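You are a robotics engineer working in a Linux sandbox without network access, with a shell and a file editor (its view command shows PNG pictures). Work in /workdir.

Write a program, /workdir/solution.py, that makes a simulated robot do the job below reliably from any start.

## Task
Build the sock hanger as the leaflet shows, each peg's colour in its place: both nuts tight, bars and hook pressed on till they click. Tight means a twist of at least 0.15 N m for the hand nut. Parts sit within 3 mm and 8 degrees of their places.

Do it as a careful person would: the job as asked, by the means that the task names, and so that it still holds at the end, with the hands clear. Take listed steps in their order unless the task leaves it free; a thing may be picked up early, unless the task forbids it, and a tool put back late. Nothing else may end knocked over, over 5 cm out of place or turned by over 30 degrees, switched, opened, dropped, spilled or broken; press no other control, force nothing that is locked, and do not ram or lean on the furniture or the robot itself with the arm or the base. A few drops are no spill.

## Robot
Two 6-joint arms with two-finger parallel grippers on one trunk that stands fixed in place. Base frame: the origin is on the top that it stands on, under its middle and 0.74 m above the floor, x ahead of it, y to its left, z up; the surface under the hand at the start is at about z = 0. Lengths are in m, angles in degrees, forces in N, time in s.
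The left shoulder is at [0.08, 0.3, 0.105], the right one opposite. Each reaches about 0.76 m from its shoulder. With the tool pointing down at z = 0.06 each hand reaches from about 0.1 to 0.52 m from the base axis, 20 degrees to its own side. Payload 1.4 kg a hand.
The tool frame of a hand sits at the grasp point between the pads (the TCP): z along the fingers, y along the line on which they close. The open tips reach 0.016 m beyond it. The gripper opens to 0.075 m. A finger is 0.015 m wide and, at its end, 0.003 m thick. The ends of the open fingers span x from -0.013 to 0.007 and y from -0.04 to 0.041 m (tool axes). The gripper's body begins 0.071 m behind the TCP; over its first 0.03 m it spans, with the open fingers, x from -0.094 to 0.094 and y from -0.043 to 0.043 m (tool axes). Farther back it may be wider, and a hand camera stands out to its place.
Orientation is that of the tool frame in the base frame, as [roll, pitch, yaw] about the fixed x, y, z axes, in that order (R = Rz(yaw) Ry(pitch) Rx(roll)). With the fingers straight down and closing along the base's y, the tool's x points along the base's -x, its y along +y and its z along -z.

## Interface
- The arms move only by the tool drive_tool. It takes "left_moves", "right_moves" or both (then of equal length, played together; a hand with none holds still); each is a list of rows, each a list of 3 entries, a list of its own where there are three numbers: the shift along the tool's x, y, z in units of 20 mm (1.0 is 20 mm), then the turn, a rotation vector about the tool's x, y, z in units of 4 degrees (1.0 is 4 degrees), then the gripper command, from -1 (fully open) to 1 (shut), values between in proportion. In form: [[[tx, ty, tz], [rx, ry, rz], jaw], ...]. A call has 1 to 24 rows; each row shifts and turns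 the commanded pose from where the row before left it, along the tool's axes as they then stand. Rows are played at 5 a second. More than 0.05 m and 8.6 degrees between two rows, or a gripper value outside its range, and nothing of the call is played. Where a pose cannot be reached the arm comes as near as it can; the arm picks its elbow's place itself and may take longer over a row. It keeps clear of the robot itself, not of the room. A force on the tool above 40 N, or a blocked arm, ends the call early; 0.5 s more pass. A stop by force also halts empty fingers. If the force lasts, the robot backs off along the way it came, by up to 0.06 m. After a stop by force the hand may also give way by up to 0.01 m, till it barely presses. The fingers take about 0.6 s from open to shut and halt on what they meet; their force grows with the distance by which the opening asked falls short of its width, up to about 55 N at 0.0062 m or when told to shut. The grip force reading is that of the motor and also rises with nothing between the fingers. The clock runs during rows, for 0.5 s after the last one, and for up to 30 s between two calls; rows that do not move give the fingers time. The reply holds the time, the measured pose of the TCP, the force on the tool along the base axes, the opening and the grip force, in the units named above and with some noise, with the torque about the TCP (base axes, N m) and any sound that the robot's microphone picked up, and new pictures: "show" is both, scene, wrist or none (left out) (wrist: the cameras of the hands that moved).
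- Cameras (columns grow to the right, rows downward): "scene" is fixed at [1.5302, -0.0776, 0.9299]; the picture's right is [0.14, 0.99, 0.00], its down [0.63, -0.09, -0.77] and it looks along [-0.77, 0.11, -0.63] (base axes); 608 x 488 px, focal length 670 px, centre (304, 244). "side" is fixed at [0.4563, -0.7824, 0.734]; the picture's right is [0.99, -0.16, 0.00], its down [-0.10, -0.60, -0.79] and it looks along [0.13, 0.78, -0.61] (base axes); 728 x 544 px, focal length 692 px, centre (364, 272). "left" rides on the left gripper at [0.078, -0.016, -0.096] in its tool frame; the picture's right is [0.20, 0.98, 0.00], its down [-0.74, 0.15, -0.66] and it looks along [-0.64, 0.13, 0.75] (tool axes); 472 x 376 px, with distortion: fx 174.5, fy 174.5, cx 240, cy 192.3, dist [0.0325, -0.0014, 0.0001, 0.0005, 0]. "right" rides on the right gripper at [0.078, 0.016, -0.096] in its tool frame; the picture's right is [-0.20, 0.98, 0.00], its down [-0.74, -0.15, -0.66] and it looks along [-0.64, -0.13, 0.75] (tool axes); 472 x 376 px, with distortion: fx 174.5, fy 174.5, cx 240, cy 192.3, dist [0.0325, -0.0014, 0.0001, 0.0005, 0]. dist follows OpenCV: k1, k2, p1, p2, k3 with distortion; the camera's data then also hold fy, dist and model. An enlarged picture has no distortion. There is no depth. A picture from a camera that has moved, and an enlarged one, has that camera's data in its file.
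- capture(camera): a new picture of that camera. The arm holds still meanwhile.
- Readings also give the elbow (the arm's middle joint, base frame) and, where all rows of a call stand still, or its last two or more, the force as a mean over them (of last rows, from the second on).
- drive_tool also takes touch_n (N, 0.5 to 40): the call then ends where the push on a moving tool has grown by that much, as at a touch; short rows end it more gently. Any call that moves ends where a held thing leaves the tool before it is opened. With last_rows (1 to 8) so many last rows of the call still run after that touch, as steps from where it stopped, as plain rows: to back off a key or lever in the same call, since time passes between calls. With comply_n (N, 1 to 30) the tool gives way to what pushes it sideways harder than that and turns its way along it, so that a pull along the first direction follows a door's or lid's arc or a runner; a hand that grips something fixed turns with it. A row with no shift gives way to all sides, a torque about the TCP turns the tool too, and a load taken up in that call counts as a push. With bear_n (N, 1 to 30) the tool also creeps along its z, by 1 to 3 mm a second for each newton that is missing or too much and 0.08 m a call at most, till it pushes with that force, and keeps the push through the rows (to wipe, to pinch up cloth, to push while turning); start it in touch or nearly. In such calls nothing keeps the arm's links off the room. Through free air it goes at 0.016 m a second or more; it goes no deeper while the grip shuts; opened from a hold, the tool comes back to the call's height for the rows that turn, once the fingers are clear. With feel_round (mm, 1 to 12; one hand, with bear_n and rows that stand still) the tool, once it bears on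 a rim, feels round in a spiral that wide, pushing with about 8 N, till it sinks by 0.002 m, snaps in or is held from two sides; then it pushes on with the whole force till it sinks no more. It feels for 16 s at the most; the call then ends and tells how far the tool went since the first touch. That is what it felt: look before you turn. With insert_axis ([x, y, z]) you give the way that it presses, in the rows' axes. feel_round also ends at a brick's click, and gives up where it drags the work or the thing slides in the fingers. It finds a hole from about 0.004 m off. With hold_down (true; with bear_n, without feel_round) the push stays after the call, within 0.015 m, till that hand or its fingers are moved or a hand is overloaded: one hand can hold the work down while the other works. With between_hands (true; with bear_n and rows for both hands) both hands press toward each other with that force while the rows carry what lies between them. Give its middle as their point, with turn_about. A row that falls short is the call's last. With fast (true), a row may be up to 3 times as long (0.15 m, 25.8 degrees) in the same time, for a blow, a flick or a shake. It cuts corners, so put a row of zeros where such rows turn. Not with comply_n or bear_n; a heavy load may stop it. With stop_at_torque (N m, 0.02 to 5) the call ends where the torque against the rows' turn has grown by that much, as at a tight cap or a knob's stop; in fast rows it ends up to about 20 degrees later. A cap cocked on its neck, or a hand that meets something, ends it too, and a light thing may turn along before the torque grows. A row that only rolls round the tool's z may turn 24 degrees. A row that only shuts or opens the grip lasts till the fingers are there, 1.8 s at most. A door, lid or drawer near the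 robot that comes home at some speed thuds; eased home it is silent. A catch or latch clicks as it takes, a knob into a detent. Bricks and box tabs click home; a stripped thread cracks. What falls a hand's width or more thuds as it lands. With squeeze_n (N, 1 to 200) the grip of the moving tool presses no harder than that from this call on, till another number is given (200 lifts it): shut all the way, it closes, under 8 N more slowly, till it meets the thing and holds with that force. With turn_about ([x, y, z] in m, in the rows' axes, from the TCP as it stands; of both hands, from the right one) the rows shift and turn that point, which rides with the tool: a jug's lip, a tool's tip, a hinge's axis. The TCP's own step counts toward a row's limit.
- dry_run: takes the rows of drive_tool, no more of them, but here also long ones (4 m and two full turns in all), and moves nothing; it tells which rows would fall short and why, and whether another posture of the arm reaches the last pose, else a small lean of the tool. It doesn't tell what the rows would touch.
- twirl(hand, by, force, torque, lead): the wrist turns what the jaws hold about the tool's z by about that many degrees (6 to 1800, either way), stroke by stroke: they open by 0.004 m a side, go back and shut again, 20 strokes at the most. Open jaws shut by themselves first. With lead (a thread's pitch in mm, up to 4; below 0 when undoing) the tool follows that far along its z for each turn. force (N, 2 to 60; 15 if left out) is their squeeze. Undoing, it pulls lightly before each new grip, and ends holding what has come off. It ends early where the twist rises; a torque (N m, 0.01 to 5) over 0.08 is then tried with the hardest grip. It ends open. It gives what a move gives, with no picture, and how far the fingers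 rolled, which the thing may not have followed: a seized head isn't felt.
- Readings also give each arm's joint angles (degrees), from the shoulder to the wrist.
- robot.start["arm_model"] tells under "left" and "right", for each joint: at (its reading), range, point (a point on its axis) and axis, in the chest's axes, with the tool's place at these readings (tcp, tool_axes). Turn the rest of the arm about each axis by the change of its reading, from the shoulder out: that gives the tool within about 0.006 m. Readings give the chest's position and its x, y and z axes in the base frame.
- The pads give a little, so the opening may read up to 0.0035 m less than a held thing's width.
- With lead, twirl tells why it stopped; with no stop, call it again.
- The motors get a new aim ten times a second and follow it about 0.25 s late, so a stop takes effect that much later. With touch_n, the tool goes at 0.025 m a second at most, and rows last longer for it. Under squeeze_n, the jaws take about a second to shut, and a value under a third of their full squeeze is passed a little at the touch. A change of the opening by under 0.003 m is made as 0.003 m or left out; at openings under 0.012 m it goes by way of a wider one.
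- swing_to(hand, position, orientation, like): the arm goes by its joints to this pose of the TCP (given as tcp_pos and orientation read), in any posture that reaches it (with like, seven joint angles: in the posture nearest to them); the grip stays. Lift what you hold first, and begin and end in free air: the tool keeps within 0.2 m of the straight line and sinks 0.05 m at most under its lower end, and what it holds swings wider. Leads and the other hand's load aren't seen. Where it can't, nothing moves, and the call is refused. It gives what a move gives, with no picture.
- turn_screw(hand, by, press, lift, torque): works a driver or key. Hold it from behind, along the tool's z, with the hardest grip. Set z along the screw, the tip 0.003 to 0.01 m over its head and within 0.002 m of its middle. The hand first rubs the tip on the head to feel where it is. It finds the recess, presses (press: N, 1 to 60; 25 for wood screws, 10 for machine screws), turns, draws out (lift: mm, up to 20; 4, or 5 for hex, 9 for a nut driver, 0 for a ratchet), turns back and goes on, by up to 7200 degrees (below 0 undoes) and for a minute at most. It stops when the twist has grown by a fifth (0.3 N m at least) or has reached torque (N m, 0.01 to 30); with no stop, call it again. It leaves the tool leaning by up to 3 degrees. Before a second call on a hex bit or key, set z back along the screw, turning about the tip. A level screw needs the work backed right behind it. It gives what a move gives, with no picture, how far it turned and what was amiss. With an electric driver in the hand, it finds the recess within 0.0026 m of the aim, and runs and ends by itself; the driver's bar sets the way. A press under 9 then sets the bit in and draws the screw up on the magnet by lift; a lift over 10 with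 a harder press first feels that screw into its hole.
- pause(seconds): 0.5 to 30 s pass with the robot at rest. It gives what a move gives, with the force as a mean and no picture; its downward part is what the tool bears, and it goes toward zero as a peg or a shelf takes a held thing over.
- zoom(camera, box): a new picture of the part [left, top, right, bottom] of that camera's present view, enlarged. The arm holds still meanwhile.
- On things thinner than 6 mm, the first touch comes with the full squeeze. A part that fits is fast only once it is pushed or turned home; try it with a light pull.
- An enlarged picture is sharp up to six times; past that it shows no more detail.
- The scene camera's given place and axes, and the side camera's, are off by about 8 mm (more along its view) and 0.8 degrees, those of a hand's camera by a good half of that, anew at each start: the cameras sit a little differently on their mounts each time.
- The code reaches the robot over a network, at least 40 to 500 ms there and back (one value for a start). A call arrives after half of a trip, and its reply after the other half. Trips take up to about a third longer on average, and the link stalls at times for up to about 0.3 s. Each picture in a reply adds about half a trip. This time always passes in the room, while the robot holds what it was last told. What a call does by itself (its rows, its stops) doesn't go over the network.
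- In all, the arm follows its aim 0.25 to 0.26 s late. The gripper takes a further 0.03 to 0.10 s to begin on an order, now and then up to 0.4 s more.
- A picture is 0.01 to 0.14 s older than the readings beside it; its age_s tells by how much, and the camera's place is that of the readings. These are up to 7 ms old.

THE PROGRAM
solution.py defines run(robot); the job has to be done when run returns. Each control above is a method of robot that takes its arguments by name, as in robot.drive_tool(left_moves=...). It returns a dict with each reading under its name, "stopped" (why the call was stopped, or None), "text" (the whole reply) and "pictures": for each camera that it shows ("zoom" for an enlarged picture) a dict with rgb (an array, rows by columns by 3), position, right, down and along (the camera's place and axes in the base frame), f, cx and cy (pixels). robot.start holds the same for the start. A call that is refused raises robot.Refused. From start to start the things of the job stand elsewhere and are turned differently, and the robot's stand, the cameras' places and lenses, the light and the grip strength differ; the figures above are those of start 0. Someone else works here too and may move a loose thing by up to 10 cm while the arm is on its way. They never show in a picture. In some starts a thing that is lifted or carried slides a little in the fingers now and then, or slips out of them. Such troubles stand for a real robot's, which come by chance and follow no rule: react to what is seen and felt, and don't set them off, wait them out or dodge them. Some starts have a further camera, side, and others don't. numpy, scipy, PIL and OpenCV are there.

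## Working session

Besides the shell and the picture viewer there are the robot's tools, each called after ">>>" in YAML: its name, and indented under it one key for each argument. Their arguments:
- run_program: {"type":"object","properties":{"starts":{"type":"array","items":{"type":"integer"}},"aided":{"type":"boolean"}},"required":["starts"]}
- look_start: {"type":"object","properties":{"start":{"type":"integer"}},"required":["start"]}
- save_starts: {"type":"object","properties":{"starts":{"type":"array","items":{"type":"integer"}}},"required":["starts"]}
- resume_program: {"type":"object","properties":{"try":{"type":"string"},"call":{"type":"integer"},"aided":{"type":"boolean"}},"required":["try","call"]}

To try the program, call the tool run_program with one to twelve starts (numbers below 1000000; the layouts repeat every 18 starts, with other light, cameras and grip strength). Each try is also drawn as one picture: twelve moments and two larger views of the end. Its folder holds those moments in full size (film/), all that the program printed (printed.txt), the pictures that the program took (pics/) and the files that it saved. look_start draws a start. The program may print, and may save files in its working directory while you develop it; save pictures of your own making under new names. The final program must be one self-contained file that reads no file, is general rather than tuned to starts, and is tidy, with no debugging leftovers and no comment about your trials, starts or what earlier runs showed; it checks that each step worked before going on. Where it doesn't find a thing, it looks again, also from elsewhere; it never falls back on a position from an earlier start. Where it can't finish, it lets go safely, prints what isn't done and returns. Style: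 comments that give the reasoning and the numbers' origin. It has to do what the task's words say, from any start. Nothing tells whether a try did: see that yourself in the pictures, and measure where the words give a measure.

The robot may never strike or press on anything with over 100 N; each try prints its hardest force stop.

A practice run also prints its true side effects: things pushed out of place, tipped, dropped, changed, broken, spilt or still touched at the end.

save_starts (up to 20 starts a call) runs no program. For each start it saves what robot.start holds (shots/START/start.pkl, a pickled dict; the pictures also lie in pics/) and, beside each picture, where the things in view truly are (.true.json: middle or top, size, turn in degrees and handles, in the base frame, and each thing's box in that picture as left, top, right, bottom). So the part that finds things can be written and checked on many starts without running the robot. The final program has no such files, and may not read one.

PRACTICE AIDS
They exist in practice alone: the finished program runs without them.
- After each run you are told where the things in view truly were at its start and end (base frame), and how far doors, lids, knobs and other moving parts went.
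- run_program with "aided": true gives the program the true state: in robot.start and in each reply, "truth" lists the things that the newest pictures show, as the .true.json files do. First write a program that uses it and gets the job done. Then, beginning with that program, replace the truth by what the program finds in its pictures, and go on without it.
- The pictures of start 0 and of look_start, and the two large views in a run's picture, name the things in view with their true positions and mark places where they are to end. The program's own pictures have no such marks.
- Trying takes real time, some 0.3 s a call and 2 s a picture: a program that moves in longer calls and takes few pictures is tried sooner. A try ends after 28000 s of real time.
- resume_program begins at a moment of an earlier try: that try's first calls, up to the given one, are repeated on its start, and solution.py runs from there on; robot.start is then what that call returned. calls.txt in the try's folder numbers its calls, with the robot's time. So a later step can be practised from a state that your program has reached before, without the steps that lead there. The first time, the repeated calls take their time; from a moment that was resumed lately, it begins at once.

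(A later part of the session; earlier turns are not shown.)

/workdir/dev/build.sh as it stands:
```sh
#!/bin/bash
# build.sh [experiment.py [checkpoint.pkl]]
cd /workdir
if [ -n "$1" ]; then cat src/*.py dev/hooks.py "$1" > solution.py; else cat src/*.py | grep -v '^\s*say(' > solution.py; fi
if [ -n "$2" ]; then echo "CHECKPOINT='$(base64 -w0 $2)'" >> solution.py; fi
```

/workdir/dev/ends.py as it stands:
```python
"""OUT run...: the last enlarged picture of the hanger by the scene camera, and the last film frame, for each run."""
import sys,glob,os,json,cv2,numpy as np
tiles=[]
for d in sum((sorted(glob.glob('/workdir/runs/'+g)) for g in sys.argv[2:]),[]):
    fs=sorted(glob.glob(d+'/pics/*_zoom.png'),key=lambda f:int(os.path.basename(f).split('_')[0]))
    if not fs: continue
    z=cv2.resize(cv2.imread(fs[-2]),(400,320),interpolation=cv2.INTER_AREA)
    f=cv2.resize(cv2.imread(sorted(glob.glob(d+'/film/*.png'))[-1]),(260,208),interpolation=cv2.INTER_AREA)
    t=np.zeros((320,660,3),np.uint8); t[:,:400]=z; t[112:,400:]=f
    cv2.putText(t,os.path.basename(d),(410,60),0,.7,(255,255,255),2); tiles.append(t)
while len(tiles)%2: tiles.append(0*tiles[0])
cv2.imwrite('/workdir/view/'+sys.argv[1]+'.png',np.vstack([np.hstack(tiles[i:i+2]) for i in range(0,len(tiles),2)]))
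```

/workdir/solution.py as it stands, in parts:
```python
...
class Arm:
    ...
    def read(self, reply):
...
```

```bash
cd /workdir; dev/build.sh; python3 dev/lint.py; python3 -c "
import ast,time; t=time.time(); exec(open('solution.py').read()); print('ok',time.time()-t)"; md5sum solution.py; cp solution.py dev/final_058.py; rm -rf dev/src_058; cp -r src dev/src_058; df -h /workdir | tail -1; du -sh runs
```

```text
unused local sweep tool
unused local sweep count
2895 lines
ok 0.8367559909820557
7b669f0f0a2b16713db70119d394184a  solution.py
/dev/vda        252G  3.6G   78G   5% /
1001M	runs
```

>>> run_program:
  starts: [108,110,111,113,114,115,116,117,118,119,120,122]

```text
start 108: the program ran to its end; ended at 1954 s after 1052 calls; force stops 0; side effects: none; picture: runs/058_start108/film.png
truly, at the start (base frame, m): hanging peg middle [0.387, 0.187, 0.055], turned 135.0 degrees; hanging peg middle [0.29, 0.089, 0.055], turned 135.0 degrees; hanging peg middle [0.324, 0.185, 0.055], turned 135.0 degrees; hanging peg middle [0.42, 0.219, 0.055], turned 135.0 degrees; hanging peg middle [0.322, 0.122, 0.055], turned 135.0 degrees; hanging peg middle [0.356, 0.218, 0.055], turned 135.0 degrees; hanging peg middle [0.259, 0.12, 0.055], turned 135.0 degrees; hanging peg middle [0.355, 0.154, 0.055], turned 135.0 degrees; hanging peg middle [0.389, 0.25, 0.055], turned 135.0 degrees; hanging peg middle [0.291, 0.153, 0.055], turned 135.0 degrees; hanger post middle [0.318, 0.269, 0.038], turned -135.0 degrees; cross bar middle [0.761, -0.252, 0.027], turned 135.0 degrees; cross bar middle [0.732, -0.223, 0.027], turned 135.0 degrees; cross bar middle [0.703, -0.194, 0.027], turned 135.0 degrees; cross bar middle [0.674, -0.165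, 0.027], turned 135.0 degrees; hand nut middle [0.608, 0.042, 0.019], turned 135.0 degrees
truly, at the end (base frame, m): hanging peg middle [0.478, 0.145, 0.081], turned 135.0 degrees; hanging peg middle [0.549, -0.162, 0.081], turned 134.0 degrees; hanging peg middle [0.667, -0.049, 0.081], turned 134.0 degrees; hanging peg middle [0.361, 0.03, 0.081], turned 135.0 degrees; hanging peg middle [0.511, -0.124, 0.081], turned 134.0 degrees; hanging peg middle [0.398, -0.008, 0.081], turned 133.0 degrees; hanging peg middle [0.628, -0.009, 0.081], turned 134.0 degrees; hanging peg middle [0.517, 0.105, 0.081], turned 134.0 degrees; hanging peg middle [0.395, 0.112, 0.067], turned 134.0 degrees; hanging peg middle [0.632, -0.13, 0.067], turned 134.0 degrees; hanger post middle [0.514, -0.009, 0.117], turned -46.0 degrees; cross bar middle [0.608, -0.105, 0.095], turned 134.0 degrees; cross bar middle [0.569, -0.066, 0.095], turned 134.0 degrees; cross bar middle [0.457, 0.048, 0.095], turned 134.0 degrees; cross bar middle [0.419, 0.087, 0.095], turned 135.0 degrees; hand nut middle [0.487, 0.018, 0.106], turned 130.0 degrees
The hanger is built.

start 110: the program ran to its end; ended at 1455 s after 1062 calls; force stops 0; side effects: none; picture: runs/058_start110/film.png
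truly, at the start (base frame, m): hanging peg middle [0.387, 0.187, 0.055], turned 135.0 degrees; hanging peg middle [0.29, 0.089, 0.055], turned 135.0 degrees; hanging peg middle [0.324, 0.185, 0.055], turned 135.0 degrees; hanging peg middle [0.42, 0.219, 0.055], turned 135.0 degrees; hanging peg middle [0.322, 0.122, 0.055], turned 135.0 degrees; hanging peg middle [0.356, 0.218, 0.055], turned 135.0 degrees; hanging peg middle [0.259, 0.12, 0.055], turned 135.0 degrees; hanging peg middle [0.355, 0.154, 0.055], turned 135.0 degrees; hanging peg middle [0.389, 0.25, 0.055], turned 135.0 degrees; hanging peg middle [0.291, 0.153, 0.055], turned 135.0 degrees; hanger post middle [0.318, 0.269, 0.038], turned -135.0 degrees; cross bar middle [0.761, -0.252, 0.027], turned 135.0 degrees; cross bar middle [0.732, -0.223, 0.027], turned 135.0 degrees; cross bar middle [0.703, -0.194, 0.027], turned 135.0 degrees; cross bar middle [0.674, -0.165, 0.027], turned 135.0 degrees; hand nut middle [0.608, 0.042, 0.019], turned 135.0 degrees
truly, at the end (base frame, m): hanging peg middle [0.477, 0.147, 0.081], turned 136.0 degrees; hanging peg middle [0.549, -0.16, 0.081], turned 134.0 degrees; hanging peg middle [0.667, -0.046, 0.081], turned 134.0 degrees; hanging peg middle [0.361, 0.031, 0.081], turned 135.0 degrees; hanging peg middle [0.399, -0.007, 0.081], turned 134.0 degrees; hanging peg middle [0.628, -0.006, 0.081], turned 134.0 degrees; hanging peg middle [0.511, -0.122, 0.081], turned 134.0 degrees; hanging peg middle [0.516, 0.107, 0.081], turned 134.0 degrees; hanging peg middle [0.395, 0.114, 0.067], turned 134.0 degrees; hanging peg middle [0.632, -0.128, 0.067], turned 134.0 degrees; hanger post middle [0.514, -0.007, 0.117], turned 135.0 degrees; cross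 bar middle [0.608, -0.103, 0.095], turned 134.0 degrees; cross bar middle [0.57, -0.064, 0.095], turned 135.0 degrees; cross bar middle [0.458, 0.05, 0.095], turned 134.0 degrees; cross bar middle [0.419, 0.089, 0.095], turned 135.0 degrees; hand nut middle [0.487, 0.02, 0.106], turned 142.0 degrees
Trying again, as the jaws did not close on the bar.
The hanger is built.

start 111: the program ran to its end; ended at 1157 s after 686 calls; force stops 5, the hardest at 40 N; side effects: none; picture: runs/058_start111/film.png
truly, at the start (base frame, m): hanging peg middle [0.387, 0.187, 0.055], turned 135.0 degrees; hanging peg middle [0.29, 0.089, 0.055], turned 135.0 degrees; hanging peg middle [0.324, 0.185, 0.055], turned 135.0 degrees; hanging peg middle [0.42, 0.219, 0.055], turned 135.0 degrees; hanging peg middle [0.322, 0.122, 0.055], turned 135.0 degrees; hanging peg middle [0.356, 0.218, 0.055], turned 135.0 degrees; hanging peg middle [0.259, 0.12, 0.055], turned 135.0 degrees; hanging peg middle [0.355, 0.154, 0.055], turned 135.0 degrees; hanging peg middle [0.389, 0.25, 0.055], turned 135.0 degrees; hanging peg middle [0.291, 0.153, 0.055], turned 135.0 degrees; hanger post middle [0.318, 0.269, 0.038], turned -135.0 degrees; cross bar middle [0.761, -0.252, 0.027], turned 135.0 degrees; cross bar middle [0.732, -0.223, 0.027], turned 135.0 degrees; cross bar middle [0.703, -0.194, 0.027], turned 135.0 degrees; cross bar middle [0.674, -0.165, 0.027], turned 135.0 degrees; hand nut middle [0.608, 0.042, 0.019], turned 135.0 degrees
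truly, at the end (base frame, m): hanging peg middle [0.392, 0.183, 0.055], turned 134.0 degrees; hanging peg middle [0.293, 0.086, 0.055], turned 134.0 degrees; hanging peg middle [0.328, 0.181, 0.055], turned 134.0 degrees; hanging peg middle [0.425, 0.215, 0.055], turned 134.0 degrees; hanging peg middle [0.326, 0.118, 0.055], turned 135.0 degrees; hanging peg middle [0.361, 0.214, 0.055], turned 134.0 degrees; hanging peg middle [0.263, 0.117, 0.055], turned 135.0 degrees; hanging peg middle [0.359, 0.15, 0.055], turned 135.0 degrees; hanging peg middle [0.394, 0.246, 0.055], turned 134.0 degrees; hanging peg middle [0.294, 0.149, 0.055], turned 134.0 degrees; hanger post middle [0.519, -0.014, 0.117], turned -45.0 degrees; cross bar middle [0.614, -0.11, 0.095], turned 135.0 degrees; cross bar middle [0.575, -0.071, 0.095], turned 134.0 degrees; cross bar middle [0.463, 0.043, 0.095], turned 134.0 degrees; cross bar middle [0.424, 0.083, 0.095], turned 135.0 degrees; hand nut middle [0.546, -0.041, 0.106], turned 122.0 degrees
Trying again, as out of the left arm's reach.
Trying again, as the nut is not where it was.
Trying again, as the nut is not seen in the hand.
Trying again, as there is no place to leave the nut.
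Stopped, as neither arm can take the nut to its place. Not done: the second nut, the outer bars' pegs, the inner bars' pegs, the spine's pegs, looking the hanger over, putting the leaflet back, the hook, the last look

start 113: the program ran to its end; ended at 1776 s after 1052 calls; force stops 0; side effects: none; picture: runs/058_start113/film.png
truly, at the start (base frame, m): hanging peg middle [0.387, 0.187, 0.055], turned 135.0 degrees; hanging peg middle [0.29, 0.089, 0.055], turned 135.0 degrees; hanging peg middle [0.324, 0.185, 0.055], turned 135.0 degrees; hanging peg middle [0.42, 0.219, 0.055], turned 135.0 degrees; hanging peg middle [0.322, 0.122, 0.055], turned 135.0 degrees; hanging peg middle [0.356, 0.218, 0.055], turned 135.0 degrees; hanging peg middle [0.259, 0.12, 0.055], turned 135.0 degrees; hanging peg middle [0.355, 0.154, 0.055], turned 135.0 degrees; hanging peg middle [0.389, 0.25, 0.055], turned 135.0 degrees; hanging peg middle [0.291, 0.153, 0.055], turned 135.0 degrees; hanger post middle [0.318, 0.269, 0.038], turned -135.0 degrees; cross bar middle [0.761, -0.252, 0.027], turned 135.0 degrees; cross bar middle [0.732, -0.223, 0.027], turned 135.0 degrees; cross bar middle [0.703, -0.194, 0.027], turned 135.0 degrees; cross bar middle [0.674, -0.165, 0.027], turned 135.0 degrees; hand nut middle [0.608, 0.042, 0.019], turned 135.0 degrees
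truly, at the end (base frame, m): hanging peg middle [0.478, 0.146, 0.081], turned 134.0 degrees; hanging peg middle [0.546, -0.162, 0.081], turned 134.0 degrees; hanging peg middle [0.665, -0.049, 0.081], turned 133.0 degrees; hanging peg middle [0.36, 0.032, 0.081], turned 134.0 degrees; hanging peg middle [0.397, -0.007, 0.081], turned 133.0 degrees; hanging peg middle [0.627, -0.01, 0.081], turned 134.0 degrees; hanging peg middle [0.508, -0.123, 0.081], turned 133.0 degrees; hanging peg middle [0.517, 0.106, 0.081], turned 133.0 degrees; hanging peg middle [0.395, 0.114, 0.067], turned 134.0 degrees; hanging peg middle [0.63, -0.131, 0.067], turned 134.0 degrees; hanger post middle [0.512, -0.008, 0.117], turned 134.0 degrees; cross bar middle [0.606, -0.105, 0.095], turned 134.0 degrees; cross bar middle [0.568, -0.066, 0.095], turned 133.0 degrees; cross bar middle [0.457, 0.05, 0.095], turned 133.0 degrees; cross bar middle [0.419, 0.089, 0.095], turned 134.0 degrees; hand nut middle [0.486, 0.019, 0.106], turned 137.0 degrees
The hanger is built.

start 114: the program ran to its end; ended at 1543 s after 1089 calls; force stops 0; side effects: none; picture: runs/058_start114/film.png
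truly, at the start (base frame, m): hanging peg middle [0.387, 0.187, 0.055], turned 135.0 degrees; hanging peg middle [0.29, 0.089, 0.055], turned 135.0 degrees; hanging peg middle [0.324, 0.185, 0.055], turned 135.0 degrees; hanging peg middle [0.42, 0.219, 0.055], turned 135.0 degrees; hanging peg middle [0.322, 0.122, 0.055], turned 135.0 degrees; hanging peg middle [0.356, 0.218, 0.055], turned 135.0 degrees; hanging peg middle [0.259, 0.12, 0.055], turned 135.0 degrees; hanging peg middle [0.355, 0.154, 0.055], turned 135.0 degrees; hanging peg middle [0.389, 0.25, 0.055], turned 135.0 degrees; hanging peg middle [0.291, 0.153, 0.055], turned 135.0 degrees; hanger post middle [0.318, 0.269, 0.038], turned -135.0 degrees; cross bar middle [0.761, -0.252, 0.027], turned 135.0 degrees; cross bar middle [0.732, -0.223, 0.027], turned 135.0 degrees; cross bar middle [0.703, -0.194, 0.027], turned 135.0 degrees; cross bar middle [0.674, -0.165, 0.027], turned 135.0 degrees; hand nut middle [0.608, 0.042, 0.019], turned 135.0 degrees
truly, at the end (base frame, m): hanging peg middle [0.479, 0.146, 0.081], turned 133.0 degrees; hanging peg middle [0.547, -0.161, 0.081], turned 133.0 degrees; hanging peg middle [0.667, -0.049, 0.081], turned 133.0 degrees; hanging peg middle [0.36, 0.033, 0.081], turned 134.0 degrees; hanging peg middle [0.518, 0.106, 0.081], turned 133.0 degrees; hanging peg middle [0.628, -0.008, 0.081], turned 134.0 degrees; hanging peg middle [0.51, -0.123, 0.081], turned 134.0 degrees; hanging peg middle [0.398, -0.007, 0.081], turned 133.0 degrees; hanging peg middle [0.396, 0.114, 0.067], turned 135.0 degrees; hanging peg middle [0.632, -0.129, 0.067], turned 134.0 degrees; hanger post middle [0.513, -0.008, 0.117], turned -46.0 degrees; cross bar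 middle [0.608, -0.105, 0.095], turned 133.0 degrees; cross bar middle [0.569, -0.065, 0.095], turned 134.0 degrees; cross bar middle [0.458, 0.05, 0.095], turned 134.0 degrees; cross bar middle [0.42, 0.089, 0.095], turned 134.0 degrees; hand nut middle [0.487, 0.02, 0.106], turned 145.0 degrees
Trying again, as the blue peg slipped from the fingers.
The hanger is built.

start 115: the program ran to its end; ended at 1852 s after 1057 calls; force stops 0; side effects: none; picture: runs/058_start115/film.png
truly, at the start (base frame, m): hanging peg middle [0.387, 0.187, 0.055], turned 135.0 degrees; hanging peg middle [0.29, 0.089, 0.055], turned 135.0 degrees; hanging peg middle [0.324, 0.185, 0.055], turned 135.0 degrees; hanging peg middle [0.42, 0.219, 0.055], turned 135.0 degrees; hanging peg middle [0.322, 0.122, 0.055], turned 135.0 degrees; hanging peg middle [0.356, 0.218, 0.055], turned 135.0 degrees; hanging peg middle [0.259, 0.12, 0.055], turned 135.0 degrees; hanging peg middle [0.355, 0.154, 0.055], turned 135.0 degrees; hanging peg middle [0.389, 0.25, 0.055], turned 135.0 degrees; hanging peg middle [0.291, 0.153, 0.055], turned 135.0 degrees; hanger post middle [0.318, 0.269, 0.038], turned -135.0 degrees; cross bar middle [0.761, -0.252, 0.027], turned 135.0 degrees; cross bar middle [0.732, -0.223, 0.027], turned 135.0 degrees; cross bar middle [0.703, -0.194, 0.027], turned 135.0 degrees; cross bar middle [0.674, -0.165, 0.027], turned 135.0 degrees; hand nut middle [0.608, 0.042, 0.019], turned 135.0 degrees
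truly, at the end (base frame, m): hanging peg middle [0.478, 0.147, 0.081], turned 135.0 degrees; hanging peg middle [0.549, -0.161, 0.081], turned 135.0 degrees; hanging peg middle [0.667, -0.045, 0.081], turned 135.0 degrees; hanging peg middle [0.36, 0.031, 0.081], turned 135.0 degrees; hanging peg middle [0.399, -0.008, 0.081], turned 134.0 degrees; hanging peg middle [0.628, -0.007, 0.081], turned 134.0 degrees; hanging peg middle [0.511, -0.122, 0.081], turned 134.0 degrees; hanging peg middle [0.516, 0.107, 0.081], turned 134.0 degrees; hanging peg middle [0.395, 0.114, 0.067], turned 135.0 degrees; hanging peg middle [0.633, -0.128, 0.067], turned 134.0 degrees; hanger post middle [0.514, -0.006, 0.117], turned 134.0 degrees; cross bar middle [0.608, -0.103, 0.095], turned 135.0 degrees; cross bar middle [0.569, -0.064, 0.095], turned 134.0 degrees; cross bar middle [0.457, 0.05, 0.095], turned 134.0 degrees; cross bar middle [0.419, 0.089, 0.095], turned 135.0 degrees; hand nut middle [0.487, 0.02, 0.106], turned 147.0 degrees
The hanger is built.

start 116: the program ran to its end; ended at 1791 s after 1016 calls; force stops 0; side effects: none; picture: runs/058_start116/film.png
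truly, at the start (base frame, m): hanging peg middle [0.387, 0.187, 0.055], turned 135.0 degrees; hanging peg middle [0.29, 0.089, 0.055], turned 135.0 degrees; hanging peg middle [0.324, 0.185, 0.055], turned 135.0 degrees; hanging peg middle [0.42, 0.219, 0.055], turned 135.0 degrees; hanging peg middle [0.322, 0.122, 0.055], turned 135.0 degrees; hanging peg middle [0.356, 0.218, 0.055], turned 135.0 degrees; hanging peg middle [0.259, 0.12, 0.055], turned 135.0 degrees; hanging peg middle [0.355, 0.154, 0.055], turned 135.0 degrees; hanging peg middle [0.389, 0.25, 0.055], turned 135.0 degrees; hanging peg middle [0.291, 0.153, 0.055], turned 135.0 degrees; hanger post middle [0.318, 0.269, 0.038], turned -135.0 degrees; cross bar middle [0.761, -0.252, 0.027], turned 135.0 degrees; cross bar middle [0.732, -0.223, 0.027], turned 135.0 degrees; cross bar middle [0.703, -0.194, 0.027], turned 135.0 degrees; cross bar middle [0.674, -0.165, 0.027], turned 135.0 degrees; hand nut middle [0.608, 0.042, 0.019], turned 135.0 degrees
truly, at the end (base frame, m): hanging peg middle [0.477, 0.143, 0.081], turned 134.0 degrees; hanging peg middle [0.545, -0.166, 0.081], turned 134.0 degrees; hanging peg middle [0.663, -0.052, 0.081], turned 134.0 degrees; hanging peg middle [0.359, 0.029, 0.081], turned 134.0 degrees; hanging peg middle [0.507, -0.126, 0.081], turned 133.0 degrees; hanging peg middle [0.396, -0.01, 0.081], turned 134.0 degrees; hanging peg middle [0.626, -0.012, 0.081], turned 134.0 degrees; hanging peg middle [0.516, 0.103, 0.081], turned 134.0 degrees; hanging peg middle [0.394, 0.111, 0.067], turned 134.0 degrees; hanging peg middle [0.629, -0.134, 0.067], turned 134.0 degrees; hanger post middle [0.511, -0.012, 0.117], turned 134.0 degrees; cross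 bar middle [0.604, -0.109, 0.095], turned 134.0 degrees; cross bar middle [0.566, -0.069, 0.095], turned 134.0 degrees; cross bar middle [0.456, 0.046, 0.095], turned 134.0 degrees; cross bar middle [0.418, 0.086, 0.095], turned 134.0 degrees; hand nut middle [0.485, 0.016, 0.106], turned 138.0 degrees
The hanger is built.

start 117: the program ran to its end; ended at 1543 s after 1029 calls; force stops 0; side effects: none; picture: runs/058_start117/film.png
truly, at the start (base frame, m): hanging peg middle [0.388, 0.187, 0.055], turned 135.0 degrees; hanging peg middle [0.29, 0.089, 0.055], turned 135.0 degrees; hanging peg middle [0.324, 0.186, 0.055], turned 135.0 degrees; hanging peg middle [0.42, 0.219, 0.055], turned 135.0 degrees; hanging peg middle [0.323, 0.122, 0.055], turned 135.0 degrees; hanging peg middle [0.357, 0.218, 0.055], turned 135.0 degrees; hanging peg middle [0.259, 0.121, 0.055], turned 135.0 degrees; hanging peg middle [0.355, 0.154, 0.055], turned 135.0 degrees; hanging peg middle [0.389, 0.251, 0.055], turned 135.0 degrees; hanging peg middle [0.292, 0.153, 0.055], turned 135.0 degrees; hanger post middle [0.319, 0.269, 0.038], turned -135.0 degrees; cross bar middle [0.761, -0.252, 0.027], turned 135.0 degrees; cross bar middle [0.732, -0.223, 0.027], turned 135.0 degrees; cross bar middle [0.703, -0.194, 0.027], turned 135.0 degrees; cross bar middle [0.674, -0.165, 0.027], turned 135.0 degrees; hand nut middle [0.608, 0.043, 0.019], turned 135.0 degrees
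truly, at the end (base frame, m): hanging peg middle [0.477, 0.145, 0.081], turned 134.0 degrees; hanging peg middle [0.548, -0.163, 0.081], turned 134.0 degrees; hanging peg middle [0.666, -0.049, 0.081], turned 134.0 degrees; hanging peg middle [0.36, 0.03, 0.081], turned 134.0 degrees; hanging peg middle [0.398, -0.01, 0.081], turned 134.0 degrees; hanging peg middle [0.628, -0.009, 0.081], turned 134.0 degrees; hanging peg middle [0.51, -0.124, 0.081], turned 134.0 degrees; hanging peg middle [0.515, 0.105, 0.081], turned 135.0 degrees; hanging peg middle [0.394, 0.113, 0.067], turned 135.0 degrees; hanging peg middle [0.632, -0.131, 0.067], turned 137.0 degrees; hanger post middle [0.513, -0.009, 0.117], turned 134.0 degrees; cross bar middle [0.607, -0.106, 0.095], turned 134.0 degrees; cross bar middle [0.569, -0.066, 0.095], turned 134.0 degrees; cross bar middle [0.457, 0.048, 0.095], turned 134.0 degrees; cross bar middle [0.419, 0.087, 0.095], turned 134.0 degrees; hand nut middle [0.486, 0.018, 0.106], turned 156.0 degrees
Trying again, as the jaws did not close on the blue peg.
The hanger is built.

start 118: the program ran to its end; ended at 1496 s after 1023 calls; force stops 0; side effects: none; picture: runs/058_start118/film.png
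truly, at the start (base frame, m): hanging peg middle [0.387, 0.187, 0.055], turned 135.0 degrees; hanging peg middle [0.29, 0.089, 0.055], turned 135.0 degrees; hanging peg middle [0.324, 0.185, 0.055], turned 135.0 degrees; hanging peg middle [0.42, 0.219, 0.055], turned 135.0 degrees; hanging peg middle [0.322, 0.122, 0.055], turned 135.0 degrees; hanging peg middle [0.356, 0.218, 0.055], turned 135.0 degrees; hanging peg middle [0.259, 0.12, 0.055], turned 135.0 degrees; hanging peg middle [0.355, 0.154, 0.055], turned 135.0 degrees; hanging peg middle [0.389, 0.25, 0.055], turned 135.0 degrees; hanging peg middle [0.291, 0.153, 0.055], turned 135.0 degrees; hanger post middle [0.318, 0.269, 0.038], turned -135.0 degrees; cross bar middle [0.761, -0.252, 0.027], turned 135.0 degrees; cross bar middle [0.732, -0.223, 0.027], turned 135.0 degrees; cross bar middle [0.703, -0.194, 0.027], turned 135.0 degrees; cross bar middle [0.674, -0.165, 0.027], turned 135.0 degrees; hand nut middle [0.608, 0.042, 0.019], turned 135.0 degrees
truly, at the end (base frame, m): hanging peg middle [0.36, 0.032, 0.081], turned 135.0 degrees; hanging peg middle [0.549, -0.16, 0.081], turned 134.0 degrees; hanging peg middle [0.667, -0.047, 0.081], turned 134.0 degrees; hanging peg middle [0.478, 0.147, 0.081], turned 134.0 degrees; hanging peg middle [0.511, -0.121, 0.081], turned 135.0 degrees; hanging peg middle [0.399, -0.007, 0.081], turned 134.0 degrees; hanging peg middle [0.628, -0.006, 0.081], turned 134.0 degrees; hanging peg middle [0.516, 0.107, 0.081], turned 133.0 degrees; hanging peg middle [0.395, 0.115, 0.067], turned 134.0 degrees; hanging peg middle [0.632, -0.128, 0.067], turned 135.0 degrees; hanger post middle [0.513, -0.006, 0.117], turned 135.0 degrees; cross bar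 middle [0.608, -0.103, 0.095], turned 134.0 degrees; cross bar middle [0.569, -0.064, 0.095], turned 135.0 degrees; cross bar middle [0.457, 0.05, 0.095], turned 134.0 degrees; cross bar middle [0.419, 0.09, 0.095], turned 134.0 degrees; hand nut middle [0.487, 0.02, 0.106], turned 158.0 degrees
The hanger is built.

start 119: the program ran to its end; ended at 1465 s after 1034 calls; force stops 0; side effects: none; picture: runs/058_start119/film.png
truly, at the start (base frame, m): hanging peg middle [0.388, 0.187, 0.055], turned 135.0 degrees; hanging peg middle [0.29, 0.089, 0.055], turned 135.0 degrees; hanging peg middle [0.324, 0.185, 0.055], turned 135.0 degrees; hanging peg middle [0.42, 0.219, 0.055], turned 135.0 degrees; hanging peg middle [0.322, 0.122, 0.055], turned 135.0 degrees; hanging peg middle [0.356, 0.218, 0.055], turned 135.0 degrees; hanging peg middle [0.259, 0.12, 0.055], turned 135.0 degrees; hanging peg middle [0.355, 0.154, 0.055], turned 135.0 degrees; hanging peg middle [0.389, 0.25, 0.055], turned 135.0 degrees; hanging peg middle [0.291, 0.153, 0.055], turned 135.0 degrees; hanger post middle [0.318, 0.269, 0.038], turned -135.0 degrees; cross bar middle [0.761, -0.252, 0.027], turned 135.0 degrees; cross bar middle [0.732, -0.223, 0.027], turned 135.0 degrees; cross bar middle [0.703, -0.194, 0.027], turned 135.0 degrees; cross bar middle [0.674, -0.165, 0.027], turned 135.0 degrees; hand nut middle [0.608, 0.042, 0.019], turned 135.0 degrees
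truly, at the end (base frame, m): hanging peg middle [0.476, 0.146, 0.081], turned 135.0 degrees; hanging peg middle [0.547, -0.162, 0.081], turned 136.0 degrees; hanging peg middle [0.666, -0.048, 0.081], turned 135.0 degrees; hanging peg middle [0.36, 0.03, 0.081], turned 135.0 degrees; hanging peg middle [0.509, -0.123, 0.081], turned 134.0 degrees; hanging peg middle [0.397, -0.009, 0.081], turned 134.0 degrees; hanging peg middle [0.628, -0.009, 0.081], turned 134.0 degrees; hanging peg middle [0.515, 0.106, 0.081], turned 134.0 degrees; hanging peg middle [0.394, 0.113, 0.067], turned 134.0 degrees; hanging peg middle [0.632, -0.13, 0.067], turned 134.0 degrees; hanger post middle [0.513, -0.008, 0.117], turned 134.0 degrees; cross bar middle [0.607, -0.105, 0.095], turned 134.0 degrees; cross bar middle [0.568, -0.065, 0.095], turned 134.0 degrees; cross bar middle [0.456, 0.049, 0.095], turned 134.0 degrees; cross bar middle [0.418, 0.088, 0.095], turned 135.0 degrees; hand nut middle [0.486, 0.019, 0.106], turned 152.0 degrees
The hanger is built.

start 120: the program ran to its end; ended at 1647 s after 1026 calls; force stops 0; side effects: none; picture: runs/058_start120/film.png
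truly, at the start (base frame, m): hanging peg middle [0.387, 0.187, 0.055], turned 135.0 degrees; hanging peg middle [0.29, 0.089, 0.055], turned 135.0 degrees; hanging peg middle [0.324, 0.185, 0.055], turned 135.0 degrees; hanging peg middle [0.42, 0.219, 0.055], turned 135.0 degrees; hanging peg middle [0.322, 0.122, 0.055], turned 135.0 degrees; hanging peg middle [0.356, 0.218, 0.055], turned 135.0 degrees; hanging peg middle [0.259, 0.12, 0.055], turned 135.0 degrees; hanging peg middle [0.355, 0.154, 0.055], turned 135.0 degrees; hanging peg middle [0.389, 0.25, 0.055], turned 135.0 degrees; hanging peg middle [0.291, 0.153, 0.055], turned 135.0 degrees; hanger post middle [0.318, 0.269, 0.038], turned -135.0 degrees; cross bar middle [0.761, -0.252, 0.027], turned 135.0 degrees; cross bar middle [0.732, -0.223, 0.027], turned 135.0 degrees; cross bar middle [0.703, -0.194, 0.027], turned 135.0 degrees; cross bar middle [0.674, -0.165, 0.027], turned 135.0 degrees; hand nut middle [0.608, 0.042, 0.019], turned 135.0 degrees
truly, at the end (base frame, m): hanging peg middle [0.478, 0.147, 0.081], turned 135.0 degrees; hanging peg middle [0.55, -0.161, 0.081], turned 134.0 degrees; hanging peg middle [0.668, -0.047, 0.081], turned 134.0 degrees; hanging peg middle [0.361, 0.031, 0.081], turned 135.0 degrees; hanging peg middle [0.399, -0.007, 0.081], turned 134.0 degrees; hanging peg middle [0.629, -0.007, 0.081], turned 134.0 degrees; hanging peg middle [0.512, -0.122, 0.081], turned 134.0 degrees; hanging peg middle [0.517, 0.107, 0.081], turned 134.0 degrees; hanging peg middle [0.395, 0.114, 0.067], turned 135.0 degrees; hanging peg middle [0.634, -0.128, 0.067], turned 135.0 degrees; hanger post middle [0.514, -0.007, 0.117], turned -45.0 degrees; cross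 bar middle [0.609, -0.103, 0.095], turned 134.0 degrees; cross bar middle [0.57, -0.064, 0.095], turned 134.0 degrees; cross bar middle [0.458, 0.05, 0.095], turned 134.0 degrees; cross bar middle [0.42, 0.089, 0.095], turned 135.0 degrees; hand nut middle [0.488, 0.02, 0.106], turned 141.0 degrees
The hanger is built.

start 122: the program ran to its end; ended at 1753 s after 1053 calls; force stops 0; side effects: none; picture: runs/058_start122/film.png
truly, at the start (base frame, m): hanging peg middle [0.388, 0.186, 0.055], turned 135.0 degrees; hanging peg middle [0.29, 0.089, 0.055], turned 135.0 degrees; hanging peg middle [0.323, 0.185, 0.055], turned 135.0 degrees; hanging peg middle [0.42, 0.219, 0.055], turned 135.0 degrees; hanging peg middle [0.323, 0.122, 0.055], turned 135.0 degrees; hanging peg middle [0.357, 0.217, 0.055], turned 135.0 degrees; hanging peg middle [0.259, 0.12, 0.055], turned 135.0 degrees; hanging peg middle [0.355, 0.154, 0.055], turned 135.0 degrees; hanging peg middle [0.389, 0.251, 0.055], turned 137.0 degrees; hanging peg middle [0.291, 0.153, 0.055], turned 135.0 degrees; hanger post middle [0.318, 0.269, 0.038], turned -135.0 degrees; cross bar middle [0.761, -0.252, 0.027], turned 135.0 degrees; cross bar middle [0.732, -0.223, 0.027], turned 135.0 degrees; cross bar middle [0.703, -0.194, 0.027], turned 135.0 degrees; cross bar middle [0.674, -0.165, 0.027], turned 135.0 degrees; hand nut middle [0.608, 0.042, 0.019], turned 135.0 degrees
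truly, at the end (base frame, m): hanging peg middle [0.478, 0.146, 0.081], turned 134.0 degrees; hanging peg middle [0.548, -0.162, 0.081], turned 134.0 degrees; hanging peg middle [0.667, -0.048, 0.081], turned 134.0 degrees; hanging peg middle [0.36, 0.031, 0.081], turned 134.0 degrees; hanging peg middle [0.399, -0.008, 0.081], turned 134.0 degrees; hanging peg middle [0.629, -0.009, 0.081], turned 134.0 degrees; hanging peg middle [0.51, -0.123, 0.081], turned 134.0 degrees; hanging peg middle [0.517, 0.106, 0.081], turned 134.0 degrees; hanging peg middle [0.395, 0.114, 0.067], turned 134.0 degrees; hanging peg middle [0.632, -0.13, 0.067], turned 135.0 degrees; hanger post middle [0.513, -0.007, 0.117], turned 134.0 degrees; cross bar middle [0.607, -0.105, 0.095], turned 134.0 degrees; cross bar middle [0.569, -0.066, 0.095], turned 134.0 degrees; cross bar middle [0.457, 0.049, 0.095], turned 134.0 degrees; cross bar middle [0.419, 0.088, 0.095], turned 134.0 degrees; hand nut middle [0.487, 0.019, 0.106], turned 147.0 degrees
The hanger is built.
```

```bash
cd /workdir; python3 dev/ends.py m98 '058_*'; ls runs/058_start111; cat dev/pf.py; sed -n '560,686p' runs/058_start111/calls.txt | cut -c1-200
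```

```text
calls.txt
film
film.png
pics
printed.txt
solution.py
"""Pictures of a final-build try by call number: pf.py out cols run:a-b,c"""
import sys,glob,os,json
from PIL import Image, ImageDraw
out=sys.argv[1]; cols=int(sys.argv[2]); ims=[]
for spec in sys.argv[3:]:
    run,ns=spec.split(':'); d='/workdir/runs/'+run
    calls=[l.split() for l in open(d+'/calls.txt')]
    z=[(int(c[0]),c[1]) for c in calls if c[3]=='zoom']
    fs=sorted(glob.glob(d+'/pics/*_zoom.png'),key=lambda f:int(os.path.basename(f).split('_')[0]))
    pf={n:(f,t) for (n,t),f in zip(z,fs[len(fs)-len(z):])}
    sel=[]
    for t in ns.split(','):
        if '-' in t: a,b=map(int,t.split('-')); sel+=[n for n in range(a,b+1) if n in pf]
        else: sel.append(int(t))
    for n in sel:
        if n in pf:
            im=Image.open(pf[n][0]).convert('RGB').resize((378,300)); ImageDraw.Draw(im).text((4,285),f'{n} {pf[n][1]}s',fill=(255,0,0)); ims.append(im)
rows=-(-len(ims)//cols); M=Image.new('RGB',(378*cols,300*rows))
for i,im in enumerate(ims): M.paste(im,(i%cols*378,i//cols*300))
M.save('/workdir/view/'+out+'.png')
560 884.0 s drive_tool
561 885.2 s drive_tool
562 888.3 s drive_tool
563 890.1 s drive_tool
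564 893.1 s drive_tool
565 894.3 s drive_tool
566 897.3 s drive_tool
567 897.6 s zoom
568 899.8 s drive_tool
569 902.9 s drive_tool
570 904.1 s drive_tool
571 907.1 s drive_tool
572 908.9 s drive_tool
573 911.9 s drive_tool
574 913.1 s drive_tool
575 916.1 s drive_tool
576 918.3 s drive_tool
577 921.3 s drive_tool
578 922.5 s drive_tool
579 925.5 s drive_tool
580 927.3 s drive_tool
581 930.3 s drive_tool
582 931.5 s drive_tool
583 934.5 s drive_tool
584 935.6 s swing_to
585 936.6 s swing_to
586 938.6 s drive_tool
587 941.6 s drive_tool
588 942.8 s drive_tool
589 945.9 s drive_tool
590 946.2 s zoom
591 948.5 s drive_tool
592 951.5 s drive_tool
593 952.7 s drive_tool
594 955.8 s drive_tool
595 957.9 s drive_tool
596 960.9 s drive_tool
597 962.1 s drive_tool
598 965.2 s drive_tool
599 967.2 s drive_tool
600 970.2 s drive_tool
601 971.4 s drive_tool
602 974.5 s drive_tool
603 976.5 s drive_tool
604 979.5 s drive_tool
605 980.7 s drive_tool
606 983.9 s drive_tool
607 985.9 s drive_tool
608 988.9 s drive_tool
609 989.9 s drive_tool
610 992.9 s drive_tool
611 993.2 s zoom
612 995.6 s drive_tool
613 1001.2 s drive_tool
614 1002.4 s drive_tool
615 1005.4 s drive_tool
616 1005.7 s zoom
617 1007.2 s swing_to
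618 1008.2 s swing_to
619 1010.3 s drive_tool
620 1014.3 s drive_tool
621 1015.5 s drive_tool
622 1018.5 s drive_tool
623 1018.8 s zoom
624 1020.3 s swing_to
625 1022.2 s drive_tool
626 1026.2 s drive_tool
627 1027.4 s drive_tool
628 1030.4 s drive_tool
629 1030.7 s zoom
630 1033.0 s drive_tool
631 1037.4 s drive_tool
632 1038.6 s drive_tool
633 1041.6 s drive_tool
634 1041.9 s zoom
635 1043.7 s drive_tool
636 1047.7 s drive_tool
637 1048.9 s drive_tool
638 1052.0 s drive_tool
639 1052.2 s zoom
640 1053.9 s drive_tool
641 1060.7 s drive_tool
642 1061.9 s drive_tool
643 1064.9 s drive_tool
644 1065.2 s zoom
645 1066.7 s swing_to
646 1067.9 s drive_tool
647 1072.2 s drive_tool
648 1073.2 s swing_to
649 1074.4 s drive_tool
650 1076.6 s drive_tool
651 1076.9 s zoom
652 1078.6 s drive_tool
653 1079.9 s drive_tool
654 1080.9 s swing_to
655 1082.1 s drive_tool
656 1083.3 s drive_tool
657 1084.3 s drive_tool
658 1085.7 s drive_tool
659 1086.0 s zoom
660 1086.4 s zoom
661 1105.0 s drive_tool
662 1109.1 s drive_tool
663 1109.4 s zoom
664 1109.9 s zoom
665 1110.3 s zoom
666 1113.3 s drive_tool
667 1114.4 s swing_to
668 1115.4 s swing_to
669 1116.8 s drive_tool
670 1118.6 s drive_tool
671 1118.9 s zoom
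672 1119.3 s zoom
673 1129.0 s drive_tool
674 1134.6 s drive_tool
675 1138.4 s drive_tool
676 1138.7 s zoom
677 1139.1 s zoom
678 1141.8 s drive_tool
679 1143.8 s drive_tool
680 1144.8 s swing_to
681 1146.5 s drive_tool
682 1149.1 s drive_tool
683 1149.4 s zoom
684 1149.9 s zoom
685 1150.3 s zoom
686 1157.3 s drive_tool
```

View /workdir/runs/058_start111/film.png

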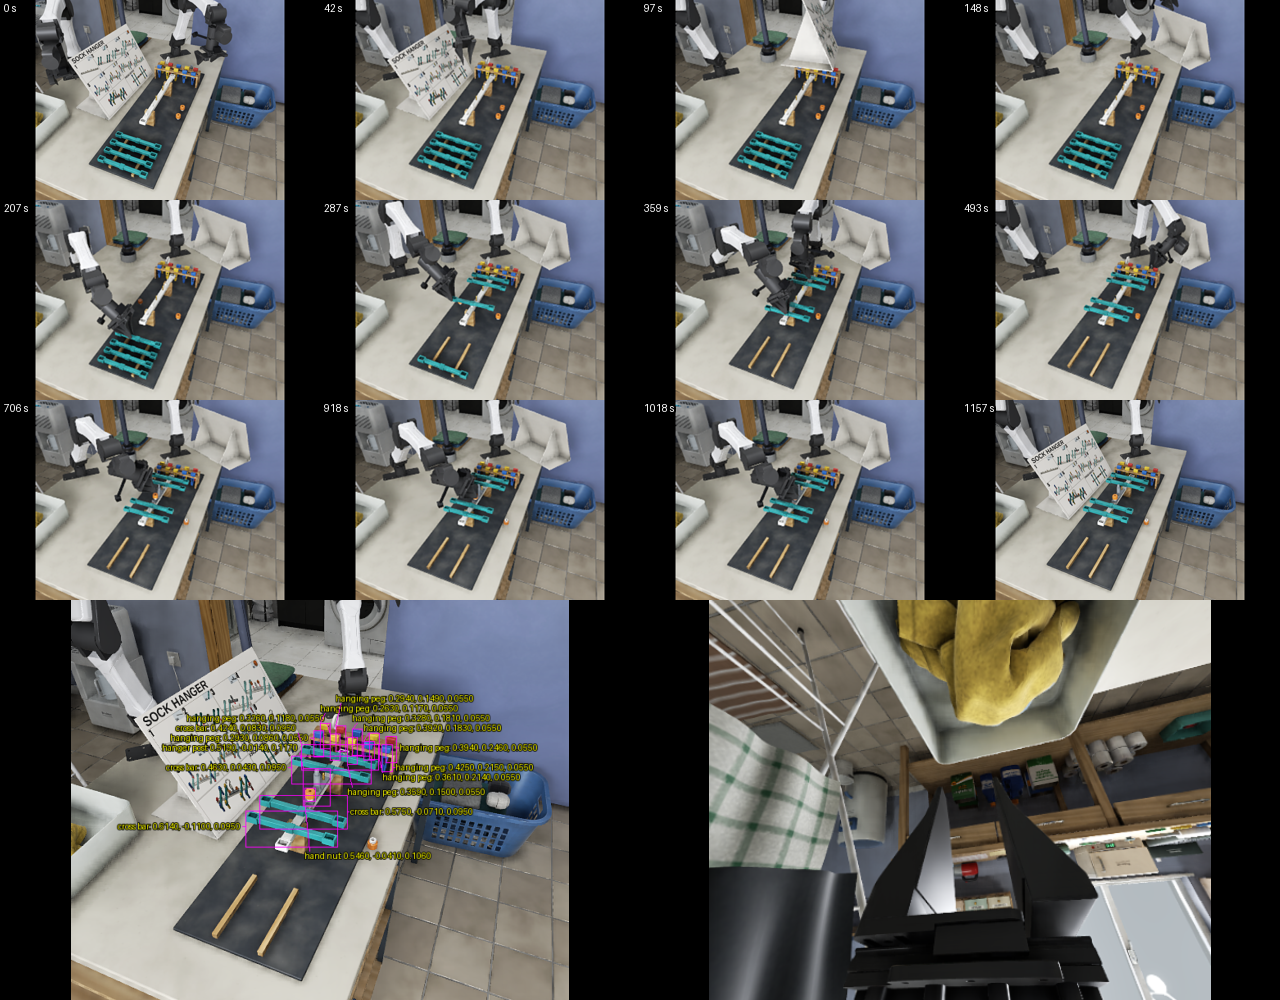

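```bash
cd /workdir; awk '$2>490 && $2<720' runs/058_start111/calls.txt | awk '{printf "%s:%s:%s ", $1,$2,$4}' ; echo; ls runs/058_start111/film; ls runs/058_start111/pics | head -5; cat runs/058_start111/printed.txt
```

```text
356:490.1:zoom 357:490.6:zoom 358:492.6:drive_tool 359:492.9:zoom 360:494.4:swing_to 361:496.0:drive_tool 362:497.5:drive_tool 363:498.9:drive_tool 364:506.1:drive_tool 365:507.1:drive_tool 366:507.4:zoom 367:507.9:zoom 368:509.4:swing_to 369:509.7:zoom 370:510.2:zoom 371:511.7:swing_to 372:512.0:zoom 373:512.4:zoom 374:514.6:drive_tool 375:515.8:drive_tool 376:517.2:drive_tool 377:517.5:zoom 378:517.9:zoom 379:525.0:drive_tool 380:530.4:drive_tool 381:530.6:zoom 382:531.1:zoom 383:532.5:drive_tool 384:534.0:drive_tool 385:534.3:zoom 386:534.7:zoom 387:535.8:zoom 388:536.2:zoom 389:537.0:zoom 390:537.8:zoom 391:547.4:drive_tool 392:547.7:zoom 393:548.2:zoom 394:564.0:drive_tool 395:570.3:drive_tool 396:570.6:zoom 397:571.0:zoom 398:573.0:drive_tool 399:573.4:zoom 400:574.6:swing_to 401:575.6:swing_to 402:576.6:swing_to 403:578.6:drive_tool 404:580.1:drive_tool 405:581.3:drive_tool 406:585.9:drive_tool 407:586.2:zoom 408:586.6:zoom 409:590.8:zoom 410:591.3:zoom 411:596.1:swing_to 412:596.4:zoom 413:596.9:zoom 414:597.7:zoom 415:598.1:zoom 416:599.8:swing_to 417:601.0:swing_to 418:602.3:swing_to 419:603.5:swing_to 420:603.9:zoom 421:604.4:zoom 422:605.1:zoom 423:605.6:zoom 424:607.1:swing_to 425:608.5:drive_tool 426:609.9:drive_tool 427:611.3:drive_tool 428:616.1:drive_tool 429:617.1:swing_to 430:618.3:drive_tool 431:619.7:drive_tool 432:620.0:zoom 433:620.5:zoom 434:621.4:zoom 435:621.8:zoom 436:622.7:zoom 437:623.4:zoom 438:633.6:drive_tool 439:635.2:pause 440:635.5:zoom 441:637.2:pause 442:637.5:zoom 443:659.8:drive_tool 444:660.1:zoom 445:660.5:zoom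 446:662.2:drive_tool 447:662.5:zoom 448:663.9:swing_to 449:664.9:swing_to 450:666.9:drive_tool 451:668.4:drive_tool 452:669.5:drive_tool 453:673.8:drive_tool 454:674.1:zoom 455:674.6:zoom 456:676.1:swing_to 457:676.5:zoom 458:676.9:zoom 459:680.2:swing_to 460:681.2:swing_to 461:681.5:zoom 462:682.0:zoom 463:683.5:swing_to 464:683.8:zoom 465:684.3:zoom 466:684.7:zoom 467:689.3:swing_to 468:690.3:swing_to 469:690.6:zoom 470:691.1:zoom 471:691.5:zoom 472:693.5:drive_tool 473:694.9:drive_tool 474:695.2:zoom 475:695.6:zoom 476:700.2:drive_tool 477:705.9:drive_tool 478:706.2:zoom 479:707.8:swing_to 480:709.6:drive_tool 481:712.6:drive_tool 482:713.8:drive_tool 483:716.8:drive_tool 484:718.6:drive_tool 
00_0s.png
01_42s.png
02_97s.png
03_148s.png
04_207s.png
05_287s.png
06_359s.png
07_493s.png
08_706s.png
09_918s.png
10_1018s.png
11_1157s.png
000_left.json
000_left.png
000_right.json
000_right.png
000_scene.json
Trying again, as out of the left arm's reach.
Trying again, as the nut is not where it was.
Trying again, as the nut is not seen in the hand.
Trying again, as there is no place to leave the nut.
Stopped, as neither arm can take the nut to its place. Not done: the second nut, the outer bars' pegs, the inner bars' pegs, the spine's pegs, looking the hanger over, putting the leaflet back, the hook, the last look
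```

View /workdir/view/m98.png

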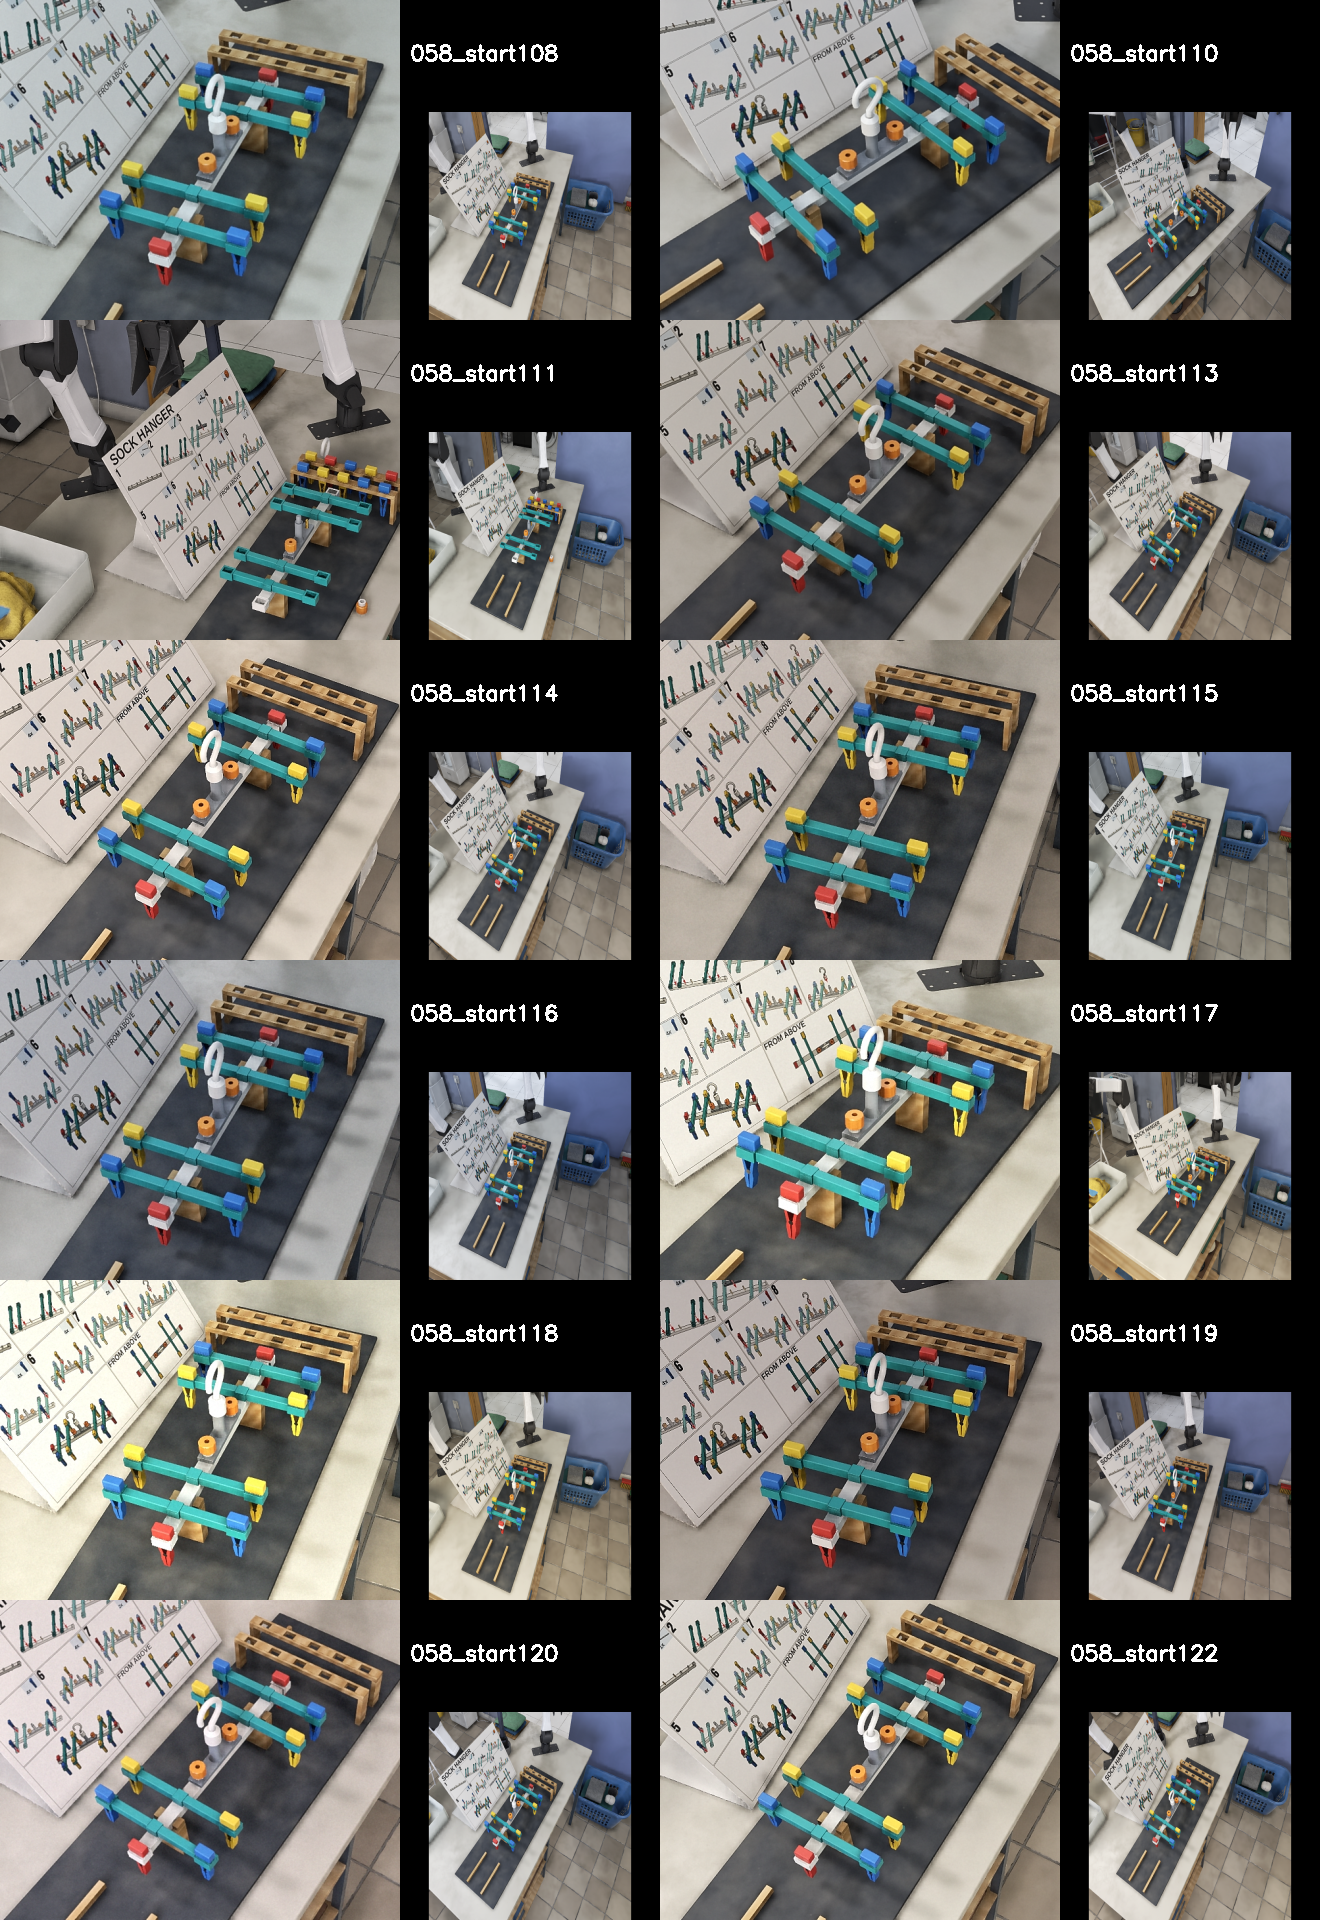

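```bash
cd /workdir; python3 dev/pf.py m99 5 058_start111:377-442
```

```text
(no output)
```

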